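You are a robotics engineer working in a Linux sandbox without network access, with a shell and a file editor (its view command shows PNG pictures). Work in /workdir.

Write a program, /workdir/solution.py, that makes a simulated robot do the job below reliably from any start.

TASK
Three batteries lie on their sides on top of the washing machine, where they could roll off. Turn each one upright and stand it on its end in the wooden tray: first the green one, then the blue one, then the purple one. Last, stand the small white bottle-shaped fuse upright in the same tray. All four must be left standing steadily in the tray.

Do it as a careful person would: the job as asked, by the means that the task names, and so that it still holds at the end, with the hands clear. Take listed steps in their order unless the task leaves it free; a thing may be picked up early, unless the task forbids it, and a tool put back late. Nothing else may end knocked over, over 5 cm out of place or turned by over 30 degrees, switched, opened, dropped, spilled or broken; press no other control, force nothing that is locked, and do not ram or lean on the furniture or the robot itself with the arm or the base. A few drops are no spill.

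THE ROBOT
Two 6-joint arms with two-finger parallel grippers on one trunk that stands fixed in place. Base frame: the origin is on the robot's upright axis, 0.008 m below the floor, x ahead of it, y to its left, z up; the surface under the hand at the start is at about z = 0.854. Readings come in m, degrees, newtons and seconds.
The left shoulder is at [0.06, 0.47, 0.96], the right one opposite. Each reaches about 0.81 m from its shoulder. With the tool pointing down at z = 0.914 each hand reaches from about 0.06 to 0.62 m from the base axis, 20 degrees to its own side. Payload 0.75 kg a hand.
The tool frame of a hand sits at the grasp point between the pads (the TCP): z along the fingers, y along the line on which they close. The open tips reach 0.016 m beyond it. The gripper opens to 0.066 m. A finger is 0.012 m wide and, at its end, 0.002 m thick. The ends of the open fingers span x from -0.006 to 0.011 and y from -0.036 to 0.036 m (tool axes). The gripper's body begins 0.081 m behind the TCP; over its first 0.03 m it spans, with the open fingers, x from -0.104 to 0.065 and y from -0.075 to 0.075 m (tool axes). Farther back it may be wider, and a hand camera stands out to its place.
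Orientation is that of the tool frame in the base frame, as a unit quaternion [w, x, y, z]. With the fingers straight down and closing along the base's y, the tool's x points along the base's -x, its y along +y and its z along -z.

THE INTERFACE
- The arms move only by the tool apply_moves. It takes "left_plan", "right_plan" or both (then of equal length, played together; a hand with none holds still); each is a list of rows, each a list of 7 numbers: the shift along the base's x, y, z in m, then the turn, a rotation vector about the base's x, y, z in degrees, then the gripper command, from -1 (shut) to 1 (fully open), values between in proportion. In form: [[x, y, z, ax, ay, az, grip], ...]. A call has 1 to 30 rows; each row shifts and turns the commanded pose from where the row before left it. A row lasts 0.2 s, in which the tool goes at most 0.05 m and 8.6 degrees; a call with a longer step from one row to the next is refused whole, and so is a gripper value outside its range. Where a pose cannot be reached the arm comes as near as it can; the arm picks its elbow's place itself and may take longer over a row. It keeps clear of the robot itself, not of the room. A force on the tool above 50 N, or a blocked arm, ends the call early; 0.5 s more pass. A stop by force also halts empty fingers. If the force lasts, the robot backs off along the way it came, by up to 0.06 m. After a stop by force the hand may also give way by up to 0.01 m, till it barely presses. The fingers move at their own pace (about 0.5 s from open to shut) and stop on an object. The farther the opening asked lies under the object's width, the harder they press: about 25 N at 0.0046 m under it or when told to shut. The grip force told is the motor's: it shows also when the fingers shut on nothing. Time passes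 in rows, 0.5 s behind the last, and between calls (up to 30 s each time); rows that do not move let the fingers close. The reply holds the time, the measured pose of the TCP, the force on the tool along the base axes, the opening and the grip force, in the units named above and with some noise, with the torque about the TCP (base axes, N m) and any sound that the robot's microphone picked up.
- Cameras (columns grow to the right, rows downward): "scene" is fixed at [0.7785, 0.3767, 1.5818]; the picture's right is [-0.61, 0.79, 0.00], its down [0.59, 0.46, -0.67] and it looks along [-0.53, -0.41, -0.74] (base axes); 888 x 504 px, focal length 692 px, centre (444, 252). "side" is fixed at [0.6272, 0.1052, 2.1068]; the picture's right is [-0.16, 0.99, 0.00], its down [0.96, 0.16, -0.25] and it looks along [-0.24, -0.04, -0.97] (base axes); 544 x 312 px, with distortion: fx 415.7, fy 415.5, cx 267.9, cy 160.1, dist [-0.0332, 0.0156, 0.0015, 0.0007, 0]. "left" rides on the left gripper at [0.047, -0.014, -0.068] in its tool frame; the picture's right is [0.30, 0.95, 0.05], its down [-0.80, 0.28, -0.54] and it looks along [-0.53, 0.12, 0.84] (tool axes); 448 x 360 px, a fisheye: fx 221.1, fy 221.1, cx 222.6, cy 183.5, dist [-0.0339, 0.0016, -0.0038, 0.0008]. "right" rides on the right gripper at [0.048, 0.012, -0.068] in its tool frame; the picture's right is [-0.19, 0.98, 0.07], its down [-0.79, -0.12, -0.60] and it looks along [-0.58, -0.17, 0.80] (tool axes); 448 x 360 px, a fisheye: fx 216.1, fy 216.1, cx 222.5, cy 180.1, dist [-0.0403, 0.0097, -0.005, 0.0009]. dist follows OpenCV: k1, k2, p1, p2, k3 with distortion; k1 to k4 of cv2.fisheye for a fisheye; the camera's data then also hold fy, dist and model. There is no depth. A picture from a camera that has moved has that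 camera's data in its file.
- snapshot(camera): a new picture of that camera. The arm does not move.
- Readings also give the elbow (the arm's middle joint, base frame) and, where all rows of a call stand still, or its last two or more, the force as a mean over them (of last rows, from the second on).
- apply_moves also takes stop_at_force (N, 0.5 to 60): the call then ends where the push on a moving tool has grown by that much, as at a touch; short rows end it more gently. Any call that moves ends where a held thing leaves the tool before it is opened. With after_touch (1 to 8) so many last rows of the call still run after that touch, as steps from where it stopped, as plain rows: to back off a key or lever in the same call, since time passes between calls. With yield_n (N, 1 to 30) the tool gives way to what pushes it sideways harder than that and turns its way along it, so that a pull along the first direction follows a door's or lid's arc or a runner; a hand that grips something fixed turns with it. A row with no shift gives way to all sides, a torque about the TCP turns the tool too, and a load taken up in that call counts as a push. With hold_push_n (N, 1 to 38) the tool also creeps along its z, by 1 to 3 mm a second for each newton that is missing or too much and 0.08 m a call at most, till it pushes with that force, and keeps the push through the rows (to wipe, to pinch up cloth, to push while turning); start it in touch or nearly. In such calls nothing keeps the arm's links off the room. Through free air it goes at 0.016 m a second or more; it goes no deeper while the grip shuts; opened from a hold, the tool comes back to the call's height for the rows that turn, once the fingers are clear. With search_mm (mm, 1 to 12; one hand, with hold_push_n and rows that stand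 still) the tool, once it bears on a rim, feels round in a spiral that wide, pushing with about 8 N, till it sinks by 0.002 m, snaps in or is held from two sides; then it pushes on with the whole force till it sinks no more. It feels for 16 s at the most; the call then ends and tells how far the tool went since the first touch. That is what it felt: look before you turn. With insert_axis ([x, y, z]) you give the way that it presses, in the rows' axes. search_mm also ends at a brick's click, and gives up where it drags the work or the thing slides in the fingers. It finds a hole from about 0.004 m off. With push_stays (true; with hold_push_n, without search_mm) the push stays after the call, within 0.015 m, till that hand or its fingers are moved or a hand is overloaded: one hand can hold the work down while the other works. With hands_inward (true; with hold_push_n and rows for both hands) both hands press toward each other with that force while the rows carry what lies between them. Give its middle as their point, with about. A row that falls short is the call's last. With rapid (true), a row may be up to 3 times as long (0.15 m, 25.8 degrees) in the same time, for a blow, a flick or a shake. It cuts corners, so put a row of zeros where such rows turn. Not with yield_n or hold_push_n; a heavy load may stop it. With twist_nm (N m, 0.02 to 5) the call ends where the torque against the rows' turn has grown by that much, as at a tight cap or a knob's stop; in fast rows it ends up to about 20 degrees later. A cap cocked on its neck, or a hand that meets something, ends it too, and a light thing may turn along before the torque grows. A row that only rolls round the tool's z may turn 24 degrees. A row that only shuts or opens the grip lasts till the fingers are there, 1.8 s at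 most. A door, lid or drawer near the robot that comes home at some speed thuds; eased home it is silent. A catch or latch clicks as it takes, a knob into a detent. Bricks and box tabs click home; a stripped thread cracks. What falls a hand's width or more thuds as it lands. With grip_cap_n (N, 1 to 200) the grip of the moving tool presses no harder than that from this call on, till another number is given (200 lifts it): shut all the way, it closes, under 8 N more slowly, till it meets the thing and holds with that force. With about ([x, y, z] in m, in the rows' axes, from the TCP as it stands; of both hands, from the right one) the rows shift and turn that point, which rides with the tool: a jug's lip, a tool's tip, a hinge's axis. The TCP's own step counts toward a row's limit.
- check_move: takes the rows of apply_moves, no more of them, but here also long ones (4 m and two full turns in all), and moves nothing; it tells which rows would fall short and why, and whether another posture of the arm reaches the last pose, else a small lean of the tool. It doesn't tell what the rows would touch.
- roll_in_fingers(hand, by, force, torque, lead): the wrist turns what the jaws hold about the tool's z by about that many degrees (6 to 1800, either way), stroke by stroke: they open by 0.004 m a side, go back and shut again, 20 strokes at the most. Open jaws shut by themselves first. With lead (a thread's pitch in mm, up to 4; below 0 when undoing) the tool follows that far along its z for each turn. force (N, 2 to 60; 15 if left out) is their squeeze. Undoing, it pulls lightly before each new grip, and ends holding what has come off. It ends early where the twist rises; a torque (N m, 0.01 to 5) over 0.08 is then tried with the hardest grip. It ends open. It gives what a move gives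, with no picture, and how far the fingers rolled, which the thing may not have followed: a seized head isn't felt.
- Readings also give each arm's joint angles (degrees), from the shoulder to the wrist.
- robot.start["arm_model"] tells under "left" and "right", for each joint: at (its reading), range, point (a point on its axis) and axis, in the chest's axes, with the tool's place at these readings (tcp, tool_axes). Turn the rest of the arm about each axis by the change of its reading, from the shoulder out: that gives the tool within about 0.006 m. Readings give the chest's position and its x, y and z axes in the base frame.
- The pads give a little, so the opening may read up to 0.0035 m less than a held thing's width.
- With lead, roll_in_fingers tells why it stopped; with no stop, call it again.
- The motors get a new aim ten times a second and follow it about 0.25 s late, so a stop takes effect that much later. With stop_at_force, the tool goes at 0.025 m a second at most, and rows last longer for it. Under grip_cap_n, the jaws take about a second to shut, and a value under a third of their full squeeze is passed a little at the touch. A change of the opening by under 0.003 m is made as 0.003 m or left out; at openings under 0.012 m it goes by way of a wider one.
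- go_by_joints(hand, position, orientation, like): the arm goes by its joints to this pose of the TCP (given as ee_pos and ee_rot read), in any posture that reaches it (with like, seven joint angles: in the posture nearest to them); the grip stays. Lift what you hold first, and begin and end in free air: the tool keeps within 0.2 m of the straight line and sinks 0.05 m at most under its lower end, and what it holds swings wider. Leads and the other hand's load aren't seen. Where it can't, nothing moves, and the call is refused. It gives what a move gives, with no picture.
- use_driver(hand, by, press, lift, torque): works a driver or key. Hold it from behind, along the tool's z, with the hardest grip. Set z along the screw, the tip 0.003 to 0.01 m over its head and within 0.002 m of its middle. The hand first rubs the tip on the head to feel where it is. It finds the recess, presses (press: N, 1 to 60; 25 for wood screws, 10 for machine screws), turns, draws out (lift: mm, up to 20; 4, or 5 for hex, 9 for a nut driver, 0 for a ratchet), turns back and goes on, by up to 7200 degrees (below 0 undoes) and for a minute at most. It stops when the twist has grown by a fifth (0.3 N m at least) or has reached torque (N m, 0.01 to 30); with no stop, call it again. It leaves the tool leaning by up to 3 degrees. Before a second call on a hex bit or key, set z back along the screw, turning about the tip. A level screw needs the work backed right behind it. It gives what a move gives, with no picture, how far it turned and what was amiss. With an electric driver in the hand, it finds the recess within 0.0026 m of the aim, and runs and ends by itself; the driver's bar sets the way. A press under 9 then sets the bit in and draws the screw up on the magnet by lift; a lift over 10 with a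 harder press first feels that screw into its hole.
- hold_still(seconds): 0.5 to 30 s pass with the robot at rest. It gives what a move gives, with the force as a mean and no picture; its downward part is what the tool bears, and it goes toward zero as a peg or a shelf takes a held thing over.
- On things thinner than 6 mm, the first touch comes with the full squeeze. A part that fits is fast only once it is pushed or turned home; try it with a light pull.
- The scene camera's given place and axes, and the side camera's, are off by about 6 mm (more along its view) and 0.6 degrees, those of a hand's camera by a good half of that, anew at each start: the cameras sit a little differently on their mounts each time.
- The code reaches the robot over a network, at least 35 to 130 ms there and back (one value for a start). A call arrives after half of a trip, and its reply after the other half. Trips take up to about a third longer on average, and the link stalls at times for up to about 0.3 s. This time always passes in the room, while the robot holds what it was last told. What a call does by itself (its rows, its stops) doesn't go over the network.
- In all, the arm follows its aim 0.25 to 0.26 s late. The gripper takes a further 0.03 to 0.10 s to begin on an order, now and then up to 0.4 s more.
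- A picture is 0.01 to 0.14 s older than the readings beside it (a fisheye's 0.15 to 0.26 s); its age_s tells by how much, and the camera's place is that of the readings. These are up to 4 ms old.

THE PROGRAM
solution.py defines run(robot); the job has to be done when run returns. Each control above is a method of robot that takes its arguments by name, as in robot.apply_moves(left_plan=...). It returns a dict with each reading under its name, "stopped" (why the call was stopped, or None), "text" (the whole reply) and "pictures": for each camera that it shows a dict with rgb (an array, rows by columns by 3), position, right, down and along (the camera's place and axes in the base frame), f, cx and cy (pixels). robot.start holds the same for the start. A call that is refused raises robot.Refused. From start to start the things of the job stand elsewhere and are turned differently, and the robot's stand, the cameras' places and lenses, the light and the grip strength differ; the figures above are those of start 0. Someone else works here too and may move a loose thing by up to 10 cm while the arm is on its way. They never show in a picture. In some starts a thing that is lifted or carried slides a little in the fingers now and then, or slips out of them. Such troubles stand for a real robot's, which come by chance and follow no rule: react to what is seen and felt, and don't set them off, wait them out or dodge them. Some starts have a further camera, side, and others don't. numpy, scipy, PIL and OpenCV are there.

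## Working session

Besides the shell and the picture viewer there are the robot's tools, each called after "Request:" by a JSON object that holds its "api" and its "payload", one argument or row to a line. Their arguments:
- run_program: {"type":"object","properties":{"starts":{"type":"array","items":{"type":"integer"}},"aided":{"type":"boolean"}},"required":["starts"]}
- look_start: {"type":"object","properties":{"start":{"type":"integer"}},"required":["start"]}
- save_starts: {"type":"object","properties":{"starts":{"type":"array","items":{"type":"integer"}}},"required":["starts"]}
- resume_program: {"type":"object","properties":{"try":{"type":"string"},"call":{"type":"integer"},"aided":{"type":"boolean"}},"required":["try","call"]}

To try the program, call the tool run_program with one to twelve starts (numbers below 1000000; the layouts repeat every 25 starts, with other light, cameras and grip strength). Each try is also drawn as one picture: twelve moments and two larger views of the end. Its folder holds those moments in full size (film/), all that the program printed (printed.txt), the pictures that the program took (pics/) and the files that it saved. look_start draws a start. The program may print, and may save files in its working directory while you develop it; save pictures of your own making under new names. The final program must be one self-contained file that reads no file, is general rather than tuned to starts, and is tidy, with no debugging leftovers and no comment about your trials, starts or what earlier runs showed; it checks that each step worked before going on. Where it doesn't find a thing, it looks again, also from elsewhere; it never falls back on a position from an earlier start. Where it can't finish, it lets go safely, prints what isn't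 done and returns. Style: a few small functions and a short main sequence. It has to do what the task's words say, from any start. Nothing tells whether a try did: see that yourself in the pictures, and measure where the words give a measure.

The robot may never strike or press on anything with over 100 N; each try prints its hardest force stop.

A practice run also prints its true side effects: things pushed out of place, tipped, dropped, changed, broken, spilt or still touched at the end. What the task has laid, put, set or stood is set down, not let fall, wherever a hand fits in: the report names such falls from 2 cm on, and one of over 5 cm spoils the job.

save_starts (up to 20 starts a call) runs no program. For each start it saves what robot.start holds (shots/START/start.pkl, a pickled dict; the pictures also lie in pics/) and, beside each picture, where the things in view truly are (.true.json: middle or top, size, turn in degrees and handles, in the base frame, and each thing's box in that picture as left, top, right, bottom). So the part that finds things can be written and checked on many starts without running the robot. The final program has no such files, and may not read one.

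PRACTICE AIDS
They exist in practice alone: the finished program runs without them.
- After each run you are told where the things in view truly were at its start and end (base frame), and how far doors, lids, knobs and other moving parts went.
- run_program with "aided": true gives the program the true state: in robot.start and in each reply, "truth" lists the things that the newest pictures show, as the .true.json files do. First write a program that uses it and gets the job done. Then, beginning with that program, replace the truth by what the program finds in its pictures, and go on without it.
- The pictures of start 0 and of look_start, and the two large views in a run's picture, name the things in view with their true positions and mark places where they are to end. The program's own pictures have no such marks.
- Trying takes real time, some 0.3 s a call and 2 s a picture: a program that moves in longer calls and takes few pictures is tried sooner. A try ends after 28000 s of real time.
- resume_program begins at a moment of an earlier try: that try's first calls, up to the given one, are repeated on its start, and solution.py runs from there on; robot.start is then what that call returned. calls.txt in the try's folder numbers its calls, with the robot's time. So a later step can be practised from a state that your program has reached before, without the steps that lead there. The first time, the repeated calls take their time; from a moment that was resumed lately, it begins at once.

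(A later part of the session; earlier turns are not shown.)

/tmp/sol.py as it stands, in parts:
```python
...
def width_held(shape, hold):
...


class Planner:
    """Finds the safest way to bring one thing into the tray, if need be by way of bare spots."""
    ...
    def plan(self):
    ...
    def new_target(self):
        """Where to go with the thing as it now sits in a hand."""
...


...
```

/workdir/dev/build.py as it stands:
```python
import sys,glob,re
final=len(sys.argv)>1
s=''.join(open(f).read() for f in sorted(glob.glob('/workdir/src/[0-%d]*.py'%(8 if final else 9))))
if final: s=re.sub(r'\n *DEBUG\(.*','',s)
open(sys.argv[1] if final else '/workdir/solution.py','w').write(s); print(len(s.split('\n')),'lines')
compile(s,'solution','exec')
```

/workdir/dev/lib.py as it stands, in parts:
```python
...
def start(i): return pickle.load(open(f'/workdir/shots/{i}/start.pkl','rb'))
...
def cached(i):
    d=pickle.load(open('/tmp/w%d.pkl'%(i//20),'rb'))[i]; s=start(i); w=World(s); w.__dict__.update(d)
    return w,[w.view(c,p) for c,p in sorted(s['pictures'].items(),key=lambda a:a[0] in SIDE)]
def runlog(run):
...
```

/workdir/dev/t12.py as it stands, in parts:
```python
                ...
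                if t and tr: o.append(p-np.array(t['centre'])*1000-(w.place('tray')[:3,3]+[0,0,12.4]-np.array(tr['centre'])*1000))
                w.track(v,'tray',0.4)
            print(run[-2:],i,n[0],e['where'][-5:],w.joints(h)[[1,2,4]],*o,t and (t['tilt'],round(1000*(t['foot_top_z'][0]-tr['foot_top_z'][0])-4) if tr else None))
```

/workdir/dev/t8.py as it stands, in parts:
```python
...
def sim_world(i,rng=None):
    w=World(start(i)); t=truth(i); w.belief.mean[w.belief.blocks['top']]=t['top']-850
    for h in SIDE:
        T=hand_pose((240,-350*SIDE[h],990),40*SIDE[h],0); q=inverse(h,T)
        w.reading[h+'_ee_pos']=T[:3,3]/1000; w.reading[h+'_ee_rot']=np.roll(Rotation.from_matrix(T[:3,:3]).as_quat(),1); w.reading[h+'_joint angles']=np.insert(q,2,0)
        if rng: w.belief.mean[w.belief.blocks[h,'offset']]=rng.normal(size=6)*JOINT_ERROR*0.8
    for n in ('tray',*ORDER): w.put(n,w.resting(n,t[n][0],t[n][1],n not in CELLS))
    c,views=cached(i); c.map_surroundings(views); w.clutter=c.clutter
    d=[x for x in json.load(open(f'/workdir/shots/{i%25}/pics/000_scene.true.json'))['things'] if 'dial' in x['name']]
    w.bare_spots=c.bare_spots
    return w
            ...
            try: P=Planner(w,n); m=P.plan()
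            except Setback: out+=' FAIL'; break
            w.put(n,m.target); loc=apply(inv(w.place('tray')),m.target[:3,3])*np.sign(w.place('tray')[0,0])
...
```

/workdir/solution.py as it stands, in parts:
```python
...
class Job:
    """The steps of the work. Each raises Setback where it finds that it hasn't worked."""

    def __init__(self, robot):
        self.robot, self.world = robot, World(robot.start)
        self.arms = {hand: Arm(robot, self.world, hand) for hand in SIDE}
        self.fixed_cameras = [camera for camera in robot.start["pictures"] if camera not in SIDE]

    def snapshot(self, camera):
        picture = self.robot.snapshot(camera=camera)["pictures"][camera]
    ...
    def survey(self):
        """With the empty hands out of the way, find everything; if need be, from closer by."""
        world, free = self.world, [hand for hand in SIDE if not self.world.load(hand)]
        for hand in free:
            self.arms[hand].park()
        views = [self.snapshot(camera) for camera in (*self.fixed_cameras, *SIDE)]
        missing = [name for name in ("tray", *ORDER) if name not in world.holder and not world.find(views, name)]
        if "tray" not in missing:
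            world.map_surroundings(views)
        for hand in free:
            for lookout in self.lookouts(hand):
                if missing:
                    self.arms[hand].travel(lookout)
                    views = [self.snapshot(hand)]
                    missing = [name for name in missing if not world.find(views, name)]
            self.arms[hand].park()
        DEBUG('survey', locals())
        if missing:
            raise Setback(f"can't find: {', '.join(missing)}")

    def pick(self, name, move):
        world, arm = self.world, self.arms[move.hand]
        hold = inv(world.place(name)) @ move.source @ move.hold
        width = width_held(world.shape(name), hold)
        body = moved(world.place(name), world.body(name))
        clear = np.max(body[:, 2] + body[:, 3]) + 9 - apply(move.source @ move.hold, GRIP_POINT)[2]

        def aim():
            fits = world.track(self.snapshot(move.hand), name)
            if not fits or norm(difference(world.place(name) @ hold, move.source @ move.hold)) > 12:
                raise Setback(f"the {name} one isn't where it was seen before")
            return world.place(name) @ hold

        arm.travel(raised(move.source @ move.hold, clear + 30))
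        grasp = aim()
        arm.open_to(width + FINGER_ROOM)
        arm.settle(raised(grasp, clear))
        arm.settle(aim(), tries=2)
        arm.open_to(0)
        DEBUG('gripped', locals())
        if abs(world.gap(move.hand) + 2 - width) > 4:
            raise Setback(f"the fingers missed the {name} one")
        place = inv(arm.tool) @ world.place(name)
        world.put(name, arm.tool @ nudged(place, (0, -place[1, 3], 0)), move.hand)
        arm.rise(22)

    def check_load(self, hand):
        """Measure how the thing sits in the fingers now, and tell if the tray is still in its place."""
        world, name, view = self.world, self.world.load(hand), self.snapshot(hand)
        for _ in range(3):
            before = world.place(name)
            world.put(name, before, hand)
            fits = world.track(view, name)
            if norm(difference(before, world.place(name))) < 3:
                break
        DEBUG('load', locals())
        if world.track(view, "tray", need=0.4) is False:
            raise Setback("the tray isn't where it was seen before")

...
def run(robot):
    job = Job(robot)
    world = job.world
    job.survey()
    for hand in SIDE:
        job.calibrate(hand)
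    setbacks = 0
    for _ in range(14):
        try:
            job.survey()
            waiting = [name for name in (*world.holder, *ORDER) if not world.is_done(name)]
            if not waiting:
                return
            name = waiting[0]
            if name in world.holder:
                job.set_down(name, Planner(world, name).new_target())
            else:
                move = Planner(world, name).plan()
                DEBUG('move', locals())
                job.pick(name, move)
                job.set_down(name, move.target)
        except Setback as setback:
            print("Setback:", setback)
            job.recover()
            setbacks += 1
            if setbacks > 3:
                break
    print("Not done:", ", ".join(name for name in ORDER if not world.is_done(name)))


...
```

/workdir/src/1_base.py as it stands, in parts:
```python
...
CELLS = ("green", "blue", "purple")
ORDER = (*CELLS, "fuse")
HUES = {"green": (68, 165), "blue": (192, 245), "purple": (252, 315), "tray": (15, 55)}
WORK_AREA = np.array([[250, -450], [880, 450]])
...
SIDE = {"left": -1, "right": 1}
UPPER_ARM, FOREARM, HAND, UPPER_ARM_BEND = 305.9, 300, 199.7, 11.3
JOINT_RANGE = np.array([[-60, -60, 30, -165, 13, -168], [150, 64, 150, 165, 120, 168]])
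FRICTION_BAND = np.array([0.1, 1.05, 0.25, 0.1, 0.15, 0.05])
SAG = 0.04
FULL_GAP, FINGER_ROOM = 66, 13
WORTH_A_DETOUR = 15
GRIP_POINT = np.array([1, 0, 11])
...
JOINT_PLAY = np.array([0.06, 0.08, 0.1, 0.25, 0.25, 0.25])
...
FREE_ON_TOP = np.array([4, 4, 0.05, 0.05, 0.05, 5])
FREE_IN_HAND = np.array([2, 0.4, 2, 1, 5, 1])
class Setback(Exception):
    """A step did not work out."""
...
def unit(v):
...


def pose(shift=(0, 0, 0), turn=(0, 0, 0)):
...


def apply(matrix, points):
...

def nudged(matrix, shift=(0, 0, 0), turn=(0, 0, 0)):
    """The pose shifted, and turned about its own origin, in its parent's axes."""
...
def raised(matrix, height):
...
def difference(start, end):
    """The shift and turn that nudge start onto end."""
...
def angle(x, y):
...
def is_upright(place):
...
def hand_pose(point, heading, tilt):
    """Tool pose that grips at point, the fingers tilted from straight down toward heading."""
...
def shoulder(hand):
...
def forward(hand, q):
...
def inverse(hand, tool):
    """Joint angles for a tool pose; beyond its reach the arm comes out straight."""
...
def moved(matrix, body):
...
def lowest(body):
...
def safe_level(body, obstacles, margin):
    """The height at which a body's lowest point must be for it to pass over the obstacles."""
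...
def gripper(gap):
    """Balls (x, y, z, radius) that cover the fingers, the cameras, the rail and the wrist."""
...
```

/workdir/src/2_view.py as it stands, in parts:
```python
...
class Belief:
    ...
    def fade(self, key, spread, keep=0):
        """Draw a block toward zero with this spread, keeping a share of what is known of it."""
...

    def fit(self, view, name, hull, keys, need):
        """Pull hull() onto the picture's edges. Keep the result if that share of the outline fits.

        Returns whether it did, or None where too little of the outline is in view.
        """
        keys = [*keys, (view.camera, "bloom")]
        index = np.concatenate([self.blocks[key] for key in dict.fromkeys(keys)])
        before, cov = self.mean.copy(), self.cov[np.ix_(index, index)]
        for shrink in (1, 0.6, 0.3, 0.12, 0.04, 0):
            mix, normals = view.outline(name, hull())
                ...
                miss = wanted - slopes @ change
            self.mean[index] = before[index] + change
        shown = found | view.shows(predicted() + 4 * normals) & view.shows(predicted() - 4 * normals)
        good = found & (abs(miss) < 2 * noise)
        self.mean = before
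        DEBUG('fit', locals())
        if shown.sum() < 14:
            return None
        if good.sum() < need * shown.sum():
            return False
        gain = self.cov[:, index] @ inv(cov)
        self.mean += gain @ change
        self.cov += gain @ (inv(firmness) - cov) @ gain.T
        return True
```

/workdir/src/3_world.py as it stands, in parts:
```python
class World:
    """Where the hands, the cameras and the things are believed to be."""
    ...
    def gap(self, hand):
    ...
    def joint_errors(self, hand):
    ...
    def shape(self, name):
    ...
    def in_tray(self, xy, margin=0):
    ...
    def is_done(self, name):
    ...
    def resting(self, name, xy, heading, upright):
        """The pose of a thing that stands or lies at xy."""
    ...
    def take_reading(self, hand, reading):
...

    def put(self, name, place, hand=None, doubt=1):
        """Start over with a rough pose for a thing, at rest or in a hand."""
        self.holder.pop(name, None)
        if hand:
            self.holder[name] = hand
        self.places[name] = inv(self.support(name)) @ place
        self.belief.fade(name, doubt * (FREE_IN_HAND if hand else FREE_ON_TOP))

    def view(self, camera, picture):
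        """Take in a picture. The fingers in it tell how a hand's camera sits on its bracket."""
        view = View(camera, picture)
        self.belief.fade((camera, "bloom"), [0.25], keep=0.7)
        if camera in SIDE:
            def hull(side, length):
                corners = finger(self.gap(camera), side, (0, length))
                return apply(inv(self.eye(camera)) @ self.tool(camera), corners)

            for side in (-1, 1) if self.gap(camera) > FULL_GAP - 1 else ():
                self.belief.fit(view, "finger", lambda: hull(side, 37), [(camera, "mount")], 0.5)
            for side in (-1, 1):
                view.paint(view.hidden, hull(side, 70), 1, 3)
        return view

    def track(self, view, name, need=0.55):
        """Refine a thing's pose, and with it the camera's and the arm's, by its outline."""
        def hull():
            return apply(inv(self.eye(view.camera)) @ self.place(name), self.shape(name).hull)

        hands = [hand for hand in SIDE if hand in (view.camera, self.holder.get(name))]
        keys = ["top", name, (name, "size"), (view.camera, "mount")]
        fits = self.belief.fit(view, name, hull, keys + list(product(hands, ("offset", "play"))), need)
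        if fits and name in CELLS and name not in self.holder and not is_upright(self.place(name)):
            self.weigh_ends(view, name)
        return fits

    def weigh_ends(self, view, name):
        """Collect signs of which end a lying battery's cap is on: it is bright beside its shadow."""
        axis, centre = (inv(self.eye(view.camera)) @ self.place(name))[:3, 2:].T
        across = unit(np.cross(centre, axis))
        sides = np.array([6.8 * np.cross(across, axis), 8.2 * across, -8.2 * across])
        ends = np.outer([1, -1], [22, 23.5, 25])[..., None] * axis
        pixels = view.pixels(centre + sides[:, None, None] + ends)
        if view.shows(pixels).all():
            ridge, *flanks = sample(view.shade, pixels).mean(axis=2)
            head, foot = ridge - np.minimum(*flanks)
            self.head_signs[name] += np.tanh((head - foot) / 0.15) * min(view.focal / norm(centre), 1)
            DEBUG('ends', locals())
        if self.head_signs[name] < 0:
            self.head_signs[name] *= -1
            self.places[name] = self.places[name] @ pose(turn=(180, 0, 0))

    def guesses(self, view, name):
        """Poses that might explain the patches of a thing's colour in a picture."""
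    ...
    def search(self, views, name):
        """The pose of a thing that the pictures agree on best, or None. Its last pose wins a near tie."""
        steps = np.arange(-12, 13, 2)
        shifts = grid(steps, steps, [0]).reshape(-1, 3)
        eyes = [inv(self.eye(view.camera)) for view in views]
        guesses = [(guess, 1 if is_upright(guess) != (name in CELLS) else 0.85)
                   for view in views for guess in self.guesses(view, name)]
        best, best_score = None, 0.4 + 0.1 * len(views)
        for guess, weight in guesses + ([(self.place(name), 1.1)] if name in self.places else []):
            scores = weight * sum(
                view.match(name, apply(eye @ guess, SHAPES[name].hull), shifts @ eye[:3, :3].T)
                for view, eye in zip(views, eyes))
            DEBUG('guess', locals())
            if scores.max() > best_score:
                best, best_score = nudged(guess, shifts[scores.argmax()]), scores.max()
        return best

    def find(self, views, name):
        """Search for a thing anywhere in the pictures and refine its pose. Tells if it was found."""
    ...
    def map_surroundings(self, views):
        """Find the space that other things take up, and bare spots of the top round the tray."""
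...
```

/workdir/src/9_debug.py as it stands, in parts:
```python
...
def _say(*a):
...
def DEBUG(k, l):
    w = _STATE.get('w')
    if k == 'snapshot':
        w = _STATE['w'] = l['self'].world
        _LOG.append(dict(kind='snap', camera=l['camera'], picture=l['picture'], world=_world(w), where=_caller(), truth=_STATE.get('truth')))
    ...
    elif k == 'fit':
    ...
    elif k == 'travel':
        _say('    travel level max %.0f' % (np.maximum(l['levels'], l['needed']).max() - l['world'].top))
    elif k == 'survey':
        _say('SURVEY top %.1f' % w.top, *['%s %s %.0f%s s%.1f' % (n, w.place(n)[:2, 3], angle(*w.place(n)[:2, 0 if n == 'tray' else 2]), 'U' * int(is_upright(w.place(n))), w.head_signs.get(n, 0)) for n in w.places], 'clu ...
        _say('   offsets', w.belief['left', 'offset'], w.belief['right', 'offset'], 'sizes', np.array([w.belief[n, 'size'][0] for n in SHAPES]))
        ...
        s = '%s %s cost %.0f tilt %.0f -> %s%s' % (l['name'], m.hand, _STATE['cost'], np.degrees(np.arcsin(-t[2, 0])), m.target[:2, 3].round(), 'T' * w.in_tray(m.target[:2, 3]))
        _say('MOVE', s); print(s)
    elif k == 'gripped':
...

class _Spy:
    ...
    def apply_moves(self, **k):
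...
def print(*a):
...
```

```bash
cd /workdir && cat > src/5_arm.py <<'E'
class Arm:
    """Brings one hand to true poses, in spite of its joints' errors and friction."""

    def __init__(self, robot, world, hand):
        self.robot, self.world, self.hand = robot, world, hand
        self.lead, self.opening = np.zeros(6), FULL_GAP

    @property
    def tool(self):
        return self.world.tool(self.hand)

    def body(self, tool):
        """Balls that cover the gripper and its load at this pose."""
        world, load = self.world, self.world.load(self.hand)
        parts = [moved(inv(self.tool) @ world.place(load), world.body(load))] if load else []
        return moved(tool, np.concatenate([gripper(round(world.gap(self.hand))), *parts]))

    def play(self, steps):
        """Take these steps and come to rest."""
        steps = np.r_[steps, np.zeros((2, 6))] / [1000, 1000, 1000, 1, 1, 1]
        rows = np.insert(steps, 6, 2 * self.opening / FULL_GAP - 1, axis=1).tolist()
        for first in range(0, len(rows), 30):
            reply = self.robot.apply_moves(**{f"{self.hand}_plan": rows[first:first + 30]})
            self.world.take_reading(self.hand, reply)
            if reply["stopped"]:
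                raise Setback(f"the {self.hand} arm was stopped: {reply['stopped']}")

    def open_to(self, gap):
        self.opening = min(gap, FULL_GAP)
        self.play(np.zeros((1, 6)))

    def steps(self, joints):
        """The tool's steps between these joint angles. It is aimed higher the farther it reaches."""
        poses = [forward(self.hand, q) for q in joints]
        poses = [raised(tool, SAG * norm(tool[:2, 3] - shoulder(self.hand)[:2])) for tool in poses]
        return np.array([np.r_[difference(*pair)] for pair in zip(poses, poses[1:])])

    def follow(self, path, stride):
        """Move through these poses. Each joint's command leads by what its friction holds back."""
        errors = self.world.joint_errors(self.hand)
        joints = [inverse(self.hand, tool) - errors for tool in (self.tool, *path)]
        commands = [joints[0] + self.lead]
        for before, after in zip(joints, joints[1:]):
            self.lead = np.clip(self.lead + 10 * (after - before), -FRICTION_BAND, FRICTION_BAND)
            commands += [before + self.lead, after + self.lead]
        rows = np.max(norm(self.steps(commands).reshape(-1, 2, 3), axis=2) / [stride, 7], axis=1)
        clock = np.cumsum([0, *(rows + 1e-6)])
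        ticks = np.linspace(0, clock[-1], int(clock[-1]) + 2)
        self.play(self.steps(interp1d(clock, commands, axis=0)(ticks)))
        DEBUG('follow', locals())

    def settle(self, target, tries=3, stride=8):
        for _ in range(tries):
            self.follow([target], stride)
            miss = norm(difference(self.tool, target))
            if miss < 1.2:
                break
        if miss > 8:
            raise Setback(f"the {self.hand} hand doesn't get where it should")

    def rise_to(self, level):
        lift = self.world.top + level - lowest(self.body(self.tool))
        if lift > 0:
            self.follow([raised(self.tool, part) for part in np.linspace(0, lift, 5)[1:]], 10)

    def travel(self, target):
        """Go by the joints, with hand and load just high enough to pass over everything."""
        obstacles = self.world.obstacles(self.hand, self.world.load(self.hand))
        ends = (self.tool, target)
        path = [forward(self.hand, q) for q in np.linspace(*(inverse(self.hand, end) for end in ends), 30)]
        bodies = [self.body(tool) for tool in path]
        levels = np.array([lowest(body) for body in bodies])
        ramp = np.linspace(levels[0], levels[-1], len(path)).clip(self.world.top + 25)
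        needed = ndimage.maximum_filter1d([safe_level(body, obstacles, 18) for body in bodies], 5)
        DEBUG('travel', locals())
        self.follow([*map(raised, path, np.maximum(ramp, needed) - levels), target], 25)

    def park(self):
        side = SIDE[self.hand]
        target = hand_pose((280, -300 * side, 1020), 50 * side, 36)
        if norm(difference(self.tool, target)) > 40:
            self.rise_to(70)
            self.travel(target)
        if self.opening < FULL_GAP:
            self.open_to(FULL_GAP)


E
cat > src/6_job.py <<'E'
class Job:
    """The steps of the work. Each raises Setback where it finds that it hasn't worked."""

    def __init__(self, robot):
        self.robot, self.world = robot, World(robot.start)
        self.arms = {hand: Arm(robot, self.world, hand) for hand in SIDE}
        self.fixed_cameras = [camera for camera in robot.start["pictures"] if camera not in SIDE]
        self.calibrated = set()

    def snapshot(self, camera):
        picture = self.robot.snapshot(camera=camera)["pictures"][camera]
        DEBUG('snapshot', locals())
        return self.world.view(camera, picture)

    def look_around(self, hand):
        """Take a hand toward the middle of the top, and yield its views in several postures."""
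        world = self.world
        middle = world.place("tray")[:2, 3] if "tray" in world.places else WORK_AREA.mean(axis=0)
        toward = unit(middle - shoulder(hand)[:2])
        for reach, turn, tilt in LOOKOUTS:
            point = (*(shoulder(hand)[:2] + reach * toward), world.top + 95)
            self.arms[hand].travel(hand_pose(point, angle(*toward) + turn, tilt))
            yield self.snapshot(hand)

    def calibrate(self, hand):
        """Learn an arm's joint errors from how the things look in several postures."""
        for view in self.look_around(hand):
            for name in ("tray", *CELLS):
                self.world.track(view, name)
        self.calibrated.add(hand)

    def survey(self):
        """With the empty hands out of the way, find everything; if need be, from closer by."""
        world, free = self.world, [hand for hand in SIDE if not self.world.load(hand)]
        for hand in free:
            self.arms[hand].park()
        views = [self.snapshot(camera) for camera in (*self.fixed_cameras, *SIDE)]
        missing = [name for name in ("tray", *ORDER) if name not in world.holder and not world.find(views, name)]
        DEBUG('survey', locals())
        if world.holder:
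            return
        if "tray" not in missing:
            world.map_surroundings(views)
        for hand in free:
            for view in self.look_around(hand) if missing else ():
                missing = [name for name in missing if not world.find([view], name)]
                if not missing:
                    break
            self.arms[hand].park()
        if missing:
            raise Setback(f"can't find: {', '.join(missing)}")

    def aim(self, name, move, cameras):
        """Look at a thing from just above it. Return the tool pose that grips it."""
        world = self.world
        views = [self.snapshot(camera) for camera in (move.hand, *cameras)]
        if not world.confirm(views[0], name):
            raise Setback(f"the {name} one isn't where it was seen before")
        shift, turn = difference(move.source, world.place(name))
        turn *= not is_upright(move.source)
        if norm([shift, turn]) > 12:
            raise Setback(f"the {name} one doesn't lie as it seemed to")
        return nudged(move.source, shift, turn) @ move.hold

    def pick(self, name, move):
        world, arm = self.world, self.arms[move.hand]
        width = width_held(world.shape(name), move.hold)
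        body = moved(move.source, world.body(name))
        clear = np.max(body[:, 2] + body[:, 3]) + 10 - apply(move.source @ move.hold, GRIP_POINT)[2]
        arm.travel(raised(move.source @ move.hold, clear + 35))
        grasp = self.aim(name, move, ())
        arm.open_to(width + FINGER_ROOM)
        arm.settle(raised(grasp, clear))
        arm.settle(self.aim(name, move, ()), tries=2)
        arm.open_to(0)
        DEBUG('gripped', locals())
        if not width - 5 < world.gap(move.hand) < width + 2:
            raise Setback(f"the fingers missed the {name} one")
        place = inv(arm.tool) @ world.place(name)
        world.put(name, arm.tool @ nudged(place, (0, -place[1, 3], 0)), move.hand)

    def check_load(self, hand):
        """Measure how the thing sits in the fingers now. Return the view."""
        world, name, view = self.world, self.world.load(hand), self.snapshot(hand)
        if world.gap(hand) < EMPTY_GAP:
            raise Setback(f"the {name} one has slipped out")
        for _ in range(3):
            before = world.place(name)
            world.put(name, before, hand)
            world.track(view, name)
            if norm(difference(before, world.place(name))) < 3:
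                break
        DEBUG('load', locals())
        return view

    def set_down(self, name):
        """Take the held thing to a slot in the tray, or else to a bare spot, and leave it there."""
        world, hand = self.world, self.world.holder[name]
        self.check_load(hand)
        target = Planner(world, name).new_target()
        arm, by_tray = self.arms[hand], inv(world.place("tray")) @ target

        def over_target(height):
            return raised(world.place("tray") @ by_tray @ inv(world.place(name)) @ arm.tool, height)

        arm.travel(over_target(35))
        for height, tries, stride in ((7, 3, 8), (-2.5, 2, 2)):
            if world.confirm(self.check_load(hand), "tray") is False and world.in_tray(target[:2, 3]):
                raise Setback("the tray isn't where it was seen before")
            arm.settle(over_target(height), tries, stride)
        DEBUG('down', locals())
        self.release(hand)

    def release(self, hand):
        world, name = self.world, self.world.load(hand)
        if name:
            place = world.place(name)
            world.put(name, world.resting(name, place[:2, 3], angle(*place[:2, 2]), is_upright(place)))
        self.arms[hand].open_to(world.gap(hand) + FINGER_ROOM)

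    def recover(self):
        """After a setback, open a hand that has lost or missed its thing, and lift a loaded one."""
        for hand, arm in self.arms.items():
            if self.world.load(hand) and self.world.gap(hand) > EMPTY_GAP:
                arm.rise_to(35)
            elif arm.opening == 0:
                self.release(hand)

    def advance(self):
        """Look, and do the next step. Tells if the job is done."""
        self.recover()
        self.survey()
        waiting = [name for name in (*self.world.holder, *ORDER) if not self.world.is_done(name)]
        for name in waiting[:1]:
            if name not in self.world.holder:
                move = Planner(self.world, name).plan()
                if move.hand not in self.calibrated:
                    return self.calibrate(move.hand)
                DEBUG('move', locals())
                self.pick(name, move)
            self.set_down(name)
        return not waiting


def run(robot):
    job = Job(robot)
    setbacks = 0
    for _ in range(20):
        try:
            if job.advance():
                return
        except Setback as setback:
            print("Setback:", setback)
            setbacks += 1
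            if setbacks > 4:
                break
    print("Not done:", ", ".join(name for name in ORDER if not job.world.is_done(name)))
E
python3 - <<'E'
p='/workdir/src/1_base.py'; s=open(p).read()
s=s.replace("FULL_GAP, FINGER_ROOM = 66, 13","FULL_GAP, EMPTY_GAP, FINGER_ROOM = 66, 5, 13").replace('(252, 315)','(252, 332)').replace("[-60, -60, 30, -165, 13, -168]","[-60, -60, 36, -165, 13, -168]")
s=s.replace("WORTH_A_DETOUR","LOOKOUTS = ((490, -140, -35), (570, -45, 45), (450, 0, 10), (600, 45, 45), (510, 140, -35))\nWORTH_A_DETOUR")
open(p,'w').write(s)
p='/workdir/src/3_world.py'; s=open(p).read()
s=s.replace('''    def weigh_ends(''','''    def confirm(self, view, name):
        """Track a thing in a hand's view; failing that, grant the arm more play and try again."""
        fits = self.track(view, name)
        if fits is False:
            self.belief.fade((view.camera, "play"), 4 * JOINT_PLAY)
            return self.track(view, name)
        return fits

    def weigh_ends(''')
s=s.replace('''        best, best_score = None, 0.4 + 0.1 * len(views)
        for guess, weight in guesses + ([(self.place(name), 1.1)] if name in self.places else []):
''','''        if name in self.places:
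            guesses.append((self.place(name), 1.6 if self.is_done(name) and name in ORDER else 1.1))
        best, best_score = None, 0.4 + 0.1 * len(views)
        for guess, weight in guesses:
''')
s=s.replace("def track(self, view, name, need=0.55):","def track(self, view, name):").replace('''("offset", "play"))), need)''','''("offset", "play"))))''').replace('''[(camera, "mount")], 0.5)''','''[(camera, "mount")])''')
s=s.replace("hand=None, doubt=1):","hand=None):").replace("doubt * (FREE_IN_HAND if hand else FREE_ON_TOP)","FREE_IN_HAND if hand else FREE_ON_TOP")
open(p,'w').write(s)
p='/workdir/src/2_view.py'; s=open(p).read()
s=s.replace("keys, need):","keys):").replace("if that share of the outline fits","if most of the outline fits").replace("need * shown","0.55 * shown")
open(p,'w').write(s)
p='/workdir/src/9_debug.py'; s=open(p).read()
s=s.replace("np.maximum(l['levels'], l['needed']).max() - l['world'].top","np.maximum(l['ramp'], l['needed']).max() - l['self'].world.top").replace("'rise',","'rise_to',")
s=s.replace("_say('MOVE', s); print(s)","_say('MOVE', s)").replace("'clutter', len(w.clutter)","'missing', l['missing'], 'clutter', len(w.clutter)")
open(p,'w').write(s)
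E
sed -i "s/w.track(v,'tray',0.4)/w.track(v,'tray')/" dev/t12.py; python3 dev/build.py; cd dev; sed -i 's/hand_pose((240,-350\*SIDE\[h\],990),40\*SIDE\[h\],0)/hand_pose((280,-300*SIDE[h],1020),50*SIDE[h],36)/' t8.py; python3 -c "
from lib import *
print(inverse('left',hand_pose((280,300,1020),-50,36)))"; export OMP_NUM_THREADS=1; (python3 t8.py $(seq 0 12) > /tmp/a.txt 2>&1 & python3 t8.py $(seq 13 24) > /tmp/b.txt 2>&1; wait); cat /tmp/a.txt /tmp/b.txt
```

```text
1038 lines
[ 28.3 -37.9 136.0  16.7  49.1 -29.0]
 0 | g L8:29/34:14/15(60,-30) | b L10:20/37:14/18(60,30) | p L10:20/15:18/21(0,30) | f L9:100/23:16/17(0,-30) 3s
 1 | g L13:40/13:58/37 L8:61/23:13/16(60,30) | b L11:24/30:11/21(0,30) | p L10:52/13:14/31(-60,30) | f R10:71/31:12/14(0,-30) 9s
 2 | g L7:61/17:14/19(60,30) | b R9:33/36:14/16(60,-30) | p L9:78/6:18/21(0,30) | f R10:37/26:14/14(0,-30) 3s
 3 | g R13:69/28:84/31 R9:103/34:13/11(0,-30) | b R15:122/12:71/27 R11:78/20:12/19(-60,-30) | p L20:46/13:63/17 R14:24/8:11/8(-60,30) | f R23:36/18:2/1(60,-30) 14s
 4 | g R11:11/35:11/11(60,-30) | b L8:88/22:14/16(60,30) | p L11:68/34:92/42 L8:105/38:17/21(0,30) | f R12:32/30:8/17(-60,30) 9s
 5 | g L13:7/21:11/20(60,30) | b L9:60/18:17/20(0,30) | p L12:19/23:13/23(-60,30) | f L10:65/16:14/21(0,-30) 3s
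 6 | g L13:23/36:39/35 L7:56/36:14/16(60,30) | b R11:35/15:15/10(0,-30) | p L11:20/25:11/26(0,30) | f L12:31/21:8/25(-60,-30) 9s
 7 | g L14:12/23:77/39 L7:86/29:17/12(60,-30) | b L13:8/18:12/18(60,30) | p L12:55/35:101/43 L8:112/40:18/19(0,30) | f L12:28/20:10/9(0,-30) 16s
 8 | g L7:37/39:16/12(60,-30) | b L13:8/43:14/10(60,30) | p L12:16/19:13/20(-60,-30) | f L14:8/13:15/23(0,-30) 3s
 9 | g L8:38/10:15/16(60,-30) | b L12:49/34:69/38 L7:97/27:14/20(60,30) | p L10:175/5:16/33(0,30) | f L9:79/25:17/17(0,-30) 9s
10 | g L9:50/20:11/11(60,30) | b R23:2/14:78/26 R8:112/32:14/19(60,-30) | p L10:59/17:12/15(0,30) | f R10:34/35:14/16(0,-30) 7s
11 | g L7:53/32:15/15(60,-30) | b L11:41/3:13/18(60,30) | p L8:100/20:18/22(0,30) | f L9:79/29:15/16(-0,-30) 3s
12 | g L7:85/40:16/12(60,-30) | b L9:44/23:13/21(60,30) | p L9:79/9:17/27(-0,30) | f R13:74/24:6/10(-60,30) 3s
13 | g R12:34/13:11/9(-0,-30) | b L10:43/28:11/8(60,30) | p L10:55/13:12/16(-0,30) | f R18:19/15:119/26 L12:114/21:7/18(-60,-30) 3s
14 | g R11:18/12:14/12(60,30) | b L10:29/24:13/15(0,30) | p L9:114/27:14/14(-60,30) | f R10:49/32:15/14(0,-30) 3s
15 | g L10:19/15:14/14(60,30) | b L9:41/25:14/8(60,-30) | p L11:19/25:14/17(0,30) | f L12:74/15:8/22(0,-30) 3s
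16 | g L12:83/0:12/17(60,-30) | b R12:94/33:68/25 L8:103/21:14/21(60,30) | p L8:64/36:17/27(-0,30) | f L12:19/8:15/17(0,-30) 8s
17 | g L9:44/21:11/9(60,30) | b L9:99/26:14/14(0,30) | p L13:10/20:13/23(-60,30) | f L12:42/20:7/18(-60,-30) 3s
18 | g L10:69/29:13/11(0,30) | b L14:14/12:12/10(-60,30) | p R15:21/17:73/24 R8:94/27:17/13(0,-30) | f R12:43/27:7/24(-60,-30) 7s
19 | g L11:83/28:106/34 L7:103/35:17/12(60,-30) | b R13:8/23:16/12(0,-30) | p L9:107/11:13/21(0,30) | f R13:82/35:6/10(-60,-30) 9s
20 | g L11:52/32:111/28 L7:91/29:14/14(60,30) | b L8:76/30:17/20(0,30) | p R13:51/23:58/41 R8:59/38:17/18(0,-30) | f R12:34/15:8/22(-60,30) 15s
21 | g L12:14/14:10/11(60,-30) | b R9:62/14:16/15(0,-30) | p L10:42/11:13/15(60,30) | f L9:65/27:14/18(0,30) 3s
22 | g L8:44/16:14/18(60,30) | b L11:20/21:12/12(60,-30) | p R10:39/20:14/11(0,-30) | f L11:34/15:11/15(0,30) 3s
23 | g R13:27/26:88/30 R8:87/32:12/11(60,-30) | b L14:46/29:63/24 L9:85/25:16/15(0,30) | p L10:53/24:13/16(-60,30) | f R11:76/39:7/17(-60,-30) 14s
24 | g L8:51/20:14/18(60,30) | b L11:19/10:17/23(0,30) | p L12:18/13:13/22(-60,30) | f R12:62/26:7/12(-60,-30) 3s
```

```bash
cd /workdir && python3 - <<'E'
p='src/6_job.py'; s=open(p).read()
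s=s.replace('''    def calibrate(self, hand):
        """Learn an arm's joint errors from how the things look in several postures."""
        for view in self.look_around(hand):
            for name in ("tray", *CELLS):
                self.world.track(view, name)
        self.calibrated.add(hand)
''','''    def calibrate(self):
        """Learn each arm's joint errors from how the things look in several postures."""
        for hand, arm in self.arms.items():
            for view in self.look_around(hand):
                for name in ("tray", *CELLS):
                    self.world.track(view, name)
            arm.park()
        self.calibrated = True
''').replace("self.calibrated = set()","self.calibrated = False")
s=s.replace('''                if move.hand not in self.calibrated:
                    return self.calibrate(move.hand)
''','').replace('''        self.survey()
        waiting''','''        self.survey()
        if not self.calibrated:
            self.calibrate()
            self.survey()
        waiting''')
open(p,'w').write(s)
E
python3 dev/build.py
```

```text
1041 lines
```

Request:
{"api": "run_program", "payload": {
  "starts": [1,3,4,5],
  "aided": true
}}

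```text
start 1: the program ran to its end; ended at 92 s after 64 calls; force stops 0; side effects: cell is still touched; picture: runs/008_start1/film.png
truly, at the start (base frame, m): rechargeable cell middle [0.45, 0.246, 0.862], turned 90.0 degrees; peg tray top [0.547, 0.039, 0.859], turned -109.0 degrees; rechargeable cell middle [0.381, 0.039, 0.862], turned 158.0 degrees; rechargeable cell middle [0.438, 0.168, 0.862], turned -156.0 degrees; bottle fuse middle [0.495, -0.097, 0.876], turned 126.0 degrees; washing machine power button middle [0.289, -0.159, 0.809], slid to -0.0 (shut 0.0, open 0.003); washing machine program dial middle [0.299, 0.073, 0.806], turned to -24.0 degrees (shut -120.0, open 120.0); washing machine start button middle [0.286, -0.199, 0.809], slid to -0.0 (shut 0.0, open 0.003); peg tray middle [0.547, 0.039, 0.867], turned -109.0 degrees; soap drawer middle [0.414, 0.247, 0.787], slid to 0.0 (shut 0.0, open 0.19); beaker middle [0.673, 0.27, 0.902], turned 40.0 degrees
truly, at the end (base frame, m): rechargeable cell middle [0.45, 0.248, 0.9], turned 90.0 degrees; peg tray top [0.547, 0.039, 0.859], turned -109.0 degrees; rechargeable cell middle [0.381, 0.039, 0.862], turned 158.0 degrees; rechargeable cell middle [0.438, 0.168, 0.862], turned -156.0 degrees; bottle fuse middle [0.495, -0.097, 0.876], turned 126.0 degrees; soap drawer middle [0.414, 0.247, 0.787], slid to 0.0 (shut 0.0, open 0.19); beaker middle [0.673, 0.27, 0.902], turned 40.0 degrees; peg tray middle [0.547, 0.039, 0.867], turned -109.0 degrees; washing machine start button middle [0.286, -0.199, 0.809], slid to -0.0 (shut 0.0, open 0.003); washing machine program dial middle [0.299, 0.073, 0.806], turned to -24.0 degrees (shut -120.0, open 120.0); washing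 machine power button middle [0.289, -0.159, 0.809], slid to -0.0 (shut 0.0, open 0.003); dryer water tank middle [0.408, -0.458, 0.798], turned -94.0 degrees; furniture polish can middle [0.799, 0.226, 0.952], turned -177.0 degrees; lid middle [0.799, 0.226, 1.044], turned -177.0 degrees; tumble dryer program dial middle [0.233, -0.655, 0.803], turned to -100.0 degrees (shut -100.0, open 100.0)
truly, parts that move: washing machine power button slides from 0 (shut) to 3 (open) mm: -0 at the start, -0 to -0 on the way, -0 at the end; washing machine program dial turns from -120 (shut) to 120 (open) degrees: -24 at the start, -24 to -24 on the way, -24 at the end; washing machine start button slides from 0 (shut) to 3 (open) mm: -0 at the start, -0 to -0 on the way, -0 at the end; soap drawer slides from 0 (shut) to 190 (open) mm: 0 at the start, 0 to 0 on the way, 0 at the end; tumble dryer program dial turns from -100 (shut) to 100 (open) degrees: -100 at the start, -100 to -100 on the way, -100 at the end
Setback: no hand can bring the green one to the tray
Setback: no hand can bring the green one to the tray
Setback: no hand can bring the green one to the tray
Setback: no hand can bring the green one to the tray
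Setback: no hand can bring the green one to the tray
Not done: green, blue, purple, fuse

start 3: the program ran to its end; ended at 114 s after 69 calls; force stops 0; side effects: cell is still touched; picture: runs/008_start3/film.png
truly, at the start (base frame, m): rechargeable cell middle [0.498, -0.192, 0.853], turned 96.0 degrees; peg tray top [0.66, -0.081, 0.849], turned -109.0 degrees; rechargeable cell middle [0.466, 0.017, 0.853], turned 88.0 degrees; rechargeable cell middle [0.511, 0.191, 0.853], turned 163.0 degrees; bottle fuse middle [0.625, -0.183, 0.866], turned -128.0 degrees; tumble dryer program dial middle [0.287, -0.754, 0.793], turned to -100.0 degrees (shut -100.0, open 100.0); washing machine program dial middle [0.391, -0.031, 0.796], turned to -24.0 degrees (shut -120.0, open 120.0); soap drawer middle [0.515, 0.137, 0.778], slid to 0.0 (shut 0.0, open 0.19); dryer water tank middle [0.473, -0.566, 0.788], turned -97.0 degrees; tumble dryer start button middle [0.266, -0.983, 0.799], slid to -0.0 (shut 0.0, open 0.003); artificial blossom tree middle [0.562, -0.666, 1.472], turned -96.0 degrees; peg tray middle [0.66, -0.081, 0.858], turned -109.0 degrees; washing machine power button middle [0.369, -0.262, 0.799], slid to -0.0 (shut 0.0, open 0.003)
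truly, at the end (base frame, m): rechargeable cell middle [0.443, -0.219, 0.888], turned 93.0 degrees; peg tray top [0.66, -0.081, 0.849], turned -109.0 degrees; rechargeable cell middle [0.466, 0.017, 0.853], turned 88.0 degrees; rechargeable cell middle [0.511, 0.191, 0.853], turned 163.0 degrees; bottle fuse middle [0.625, -0.183, 0.866], turned -128.0 degrees; washing machine power button middle [0.369, -0.262, 0.799], slid to -0.0 (shut 0.0, open 0.003); washing machine start button middle [0.364, -0.302, 0.799], slid to -0.0 (shut 0.0, open 0.003); washing machine program dial middle [0.391, -0.031, 0.796], turned to -24.0 degrees (shut -120.0, open 120.0); peg tray middle [0.66, -0.081, 0.858], turned -109.0 degrees; dryer water tank middle [0.473, -0.566, 0.788], turned -97.0 degrees; soap drawer middle [0.515, 0.137, 0.778], slid to 0.0 (shut 0.0, open 0.19)
truly, parts that move: tumble dryer program dial turns from -100 (shut) to 100 (open) degrees: -100 at the start, -100 to -100 on the way, -100 at the end; washing machine program dial turns from -120 (shut) to 120 (open) degrees: -24 at the start, -24 to -24 on the way, -24 at the end; soap drawer slides from 0 (shut) to 190 (open) mm: 0 at the start, 0 to 0 on the way, 0 at the end; tumble dryer start button slides from 0 (shut) to 3 (open) mm: -0 at the start, -0 to -0 on the way, -0 at the end; washing machine power button slides from 0 (shut) to 3 (open) mm: -0 at the start, -0 to -0 on the way, -0 at the end; washing machine start button slides from 0 (shut) to 3 (open) mm: -0 at the start, -0 to -0 on the way, -0 at the end; washing machine door turns from 0 (shut) to 125 (open) degrees: 0 at the start, 0 to 0 on the way, 0 at the end
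Setback: the green one isn't where it was seen before
Setback: no hand can bring the green one to the tray
Setback: no hand can bring the green one to the tray
Setback: no hand can bring the green one to the tray
Setback: no hand can bring the green one to the tray
Not done: green, blue, purple, fuse

start 4: the program ran to its end; ended at 188 s after 121 calls; force stops 0; side effects: flat cell is still touched; picture: runs/008_start4/film.png
truly, at the start (base frame, m): rechargeable cell middle [0.367, -0.054, 0.857], turned 15.0 degrees; peg tray top [0.538, 0.009, 0.853], turned -84.0 degrees; rechargeable cell middle [0.339, 0.246, 0.857], turned -69.0 degrees; rechargeable cell middle [0.426, 0.15, 0.857], turned 48.0 degrees; bottle fuse middle [0.45, -0.1, 0.87], turned 107.0 degrees; washing machine program dial middle [0.278, 0.031, 0.8], turned to -24.0 degrees (shut -120.0, open 120.0); soap drawer middle [0.377, 0.215, 0.782], slid to 0.0 (shut 0.0, open 0.19); washing machine power button middle [0.289, -0.2, 0.803], slid to -0.0 (shut 0.0, open 0.003); peg tray middle [0.538, 0.009, 0.862], turned -84.0 degrees; washing machine start button middle [0.29, -0.24, 0.803], slid to -0.0 (shut 0.0, open 0.003); beaker middle [0.712, 0.147, 0.897], turned -179.0 degrees
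truly, at the end (base frame, m): rechargeable cell middle [0.603, -0.015, 0.878], turned 157.0 degrees; peg tray top [0.538, 0.009, 0.853], turned -84.0 degrees; rechargeable cell middle [0.595, 0.046, 0.878], turned 30.0 degrees; rechargeable cell middle [0.427, 0.149, 0.892], turned 49.0 degrees; bottle fuse middle [0.45, -0.1, 0.87], turned 107.0 degrees; soap drawer middle [0.377, 0.215, 0.782], slid to 0.0 (shut 0.0, open 0.19); peg tray middle [0.538, 0.009, 0.862], turned -84.0 degrees; washing machine program dial middle [0.278, 0.031, 0.8], turned to -24.0 degrees (shut -120.0, open 120.0); washing machine start button middle [0.29, -0.24, 0.803], slid to -0.0 (shut 0.0, open 0.003); washing machine power button middle [0.289, -0.2, 0.803], slid to -0.0 (shut 0.0, open 0.003); beaker middle [0.712, 0.147, 0.897], turned -179.0 degrees; dryer water tank middle [0.436, -0.487, 0.792], turned -89.0 degrees; furniture polish can middle [0.747, -0.1, 0.947], turned 83.0 degrees; gel for burns tube middle [0.685, -0.191, 0.905], turned 28.0 degrees; lid middle [0.747, -0.1, 1.039], turned 83.0 degrees
truly, parts that move: washing machine program dial turns from -120 (shut) to 120 (open) degrees: -24 at the start, -24 to -24 on the way, -24 at the end; soap drawer slides from 0 (shut) to 190 (open) mm: 0 at the start, 0 to 0 on the way, 0 at the end; washing machine power button slides from 0 (shut) to 3 (open) mm: -0 at the start, -0 to -0 on the way, -0 at the end; washing machine start button slides from 0 (shut) to 3 (open) mm: -0 at the start, -0 to -0 on the way, -0 at the end; washing machine door turns from 0 (shut) to 125 (open) degrees: 0 at the start, 0 to 0 on the way, 0 at the end
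Setback: no hand can bring the purple one to the tray
Setback: no hand can bring the purple one to the tray
Setback: no hand can bring the purple one to the tray
Setback: no hand can bring the purple one to the tray
Setback: no hand can bring the purple one to the tray
Not done: purple, fuse

start 5: the program ran to its end; ended at 240 s after 148 calls; force stops 0; side effects: none; picture: runs/008_start5/film.png
truly, at the start (base frame, m): rechargeable cell middle [0.414, 0.224, 0.854], turned 81.0 degrees; peg tray top [0.529, 0.12, 0.851], turned -101.0 degrees; rechargeable cell middle [0.41, 0.302, 0.854], turned 91.0 degrees; rechargeable cell middle [0.422, -0.005, 0.854], turned -161.0 degrees; bottle fuse middle [0.458, -0.055, 0.868], turned -144.0 degrees; washing machine power button middle [0.306, -0.115, 0.801], slid to -0.0 (shut 0.0, open 0.003); washing machine start button middle [0.31, -0.155, 0.801], slid to -0.0 (shut 0.0, open 0.003); washing machine program dial middle [0.276, 0.115, 0.798], turned to -24.0 degrees (shut -120.0, open 120.0); peg tray middle [0.529, 0.12, 0.859], turned -101.0 degrees; soap drawer middle [0.359, 0.307, 0.779], slid to 0.0 (shut 0.0, open 0.19)
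truly, at the end (base frame, m): rechargeable cell middle [0.592, 0.136, 0.876], turned 100.0 degrees; peg tray top [0.529, 0.12, 0.851], turned -101.0 degrees; rechargeable cell middle [0.535, 0.15, 0.876], turned 10.0 degrees; rechargeable cell middle [0.476, 0.16, 0.876], turned 90.0 degrees; bottle fuse middle [0.525, 0.089, 0.872], turned 168.0 degrees; soap drawer middle [0.359, 0.307, 0.779], slid to 0.0 (shut 0.0, open 0.19); washing machine start button middle [0.31, -0.155, 0.801], slid to -0.0 (shut 0.0, open 0.003); washing machine power button middle [0.306, -0.115, 0.801], slid to -0.0 (shut 0.0, open 0.003); dryer water tank middle [0.476, -0.388, 0.79], turned -84.0 degrees; washing machine program dial middle [0.276, 0.115, 0.798], turned to -24.0 degrees (shut -120.0, open 120.0); peg tray middle [0.529, 0.12, 0.859], turned -101.0 degrees; tumble dryer program dial middle [0.338, -0.613, 0.795], turned to -100.0 degrees (shut -100.0, open 100.0)
truly, parts that move: washing machine power button slides from 0 (shut) to 3 (open) mm: -0 at the start, -0 to -0 on the way, -0 at the end; washing machine start button slides from 0 (shut) to 3 (open) mm: -0 at the start, -0 to -0 on the way, -0 at the end; washing machine program dial turns from -120 (shut) to 120 (open) degrees: -24 at the start, -24 to -24 on the way, -24 at the end; soap drawer slides from 0 (shut) to 190 (open) mm: 0 at the start, 0 to 0 on the way, 0 at the end; tumble dryer program dial turns from -100 (shut) to 100 (open) degrees: -100 at the start, -100 to -100 on the way, -100 at the end; washing machine door turns from 0 (shut) to 125 (open) degrees: 0 at the start, 0 to 0 on the way, 0 at the end
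Setback: the blue one isn't where it was seen before
```

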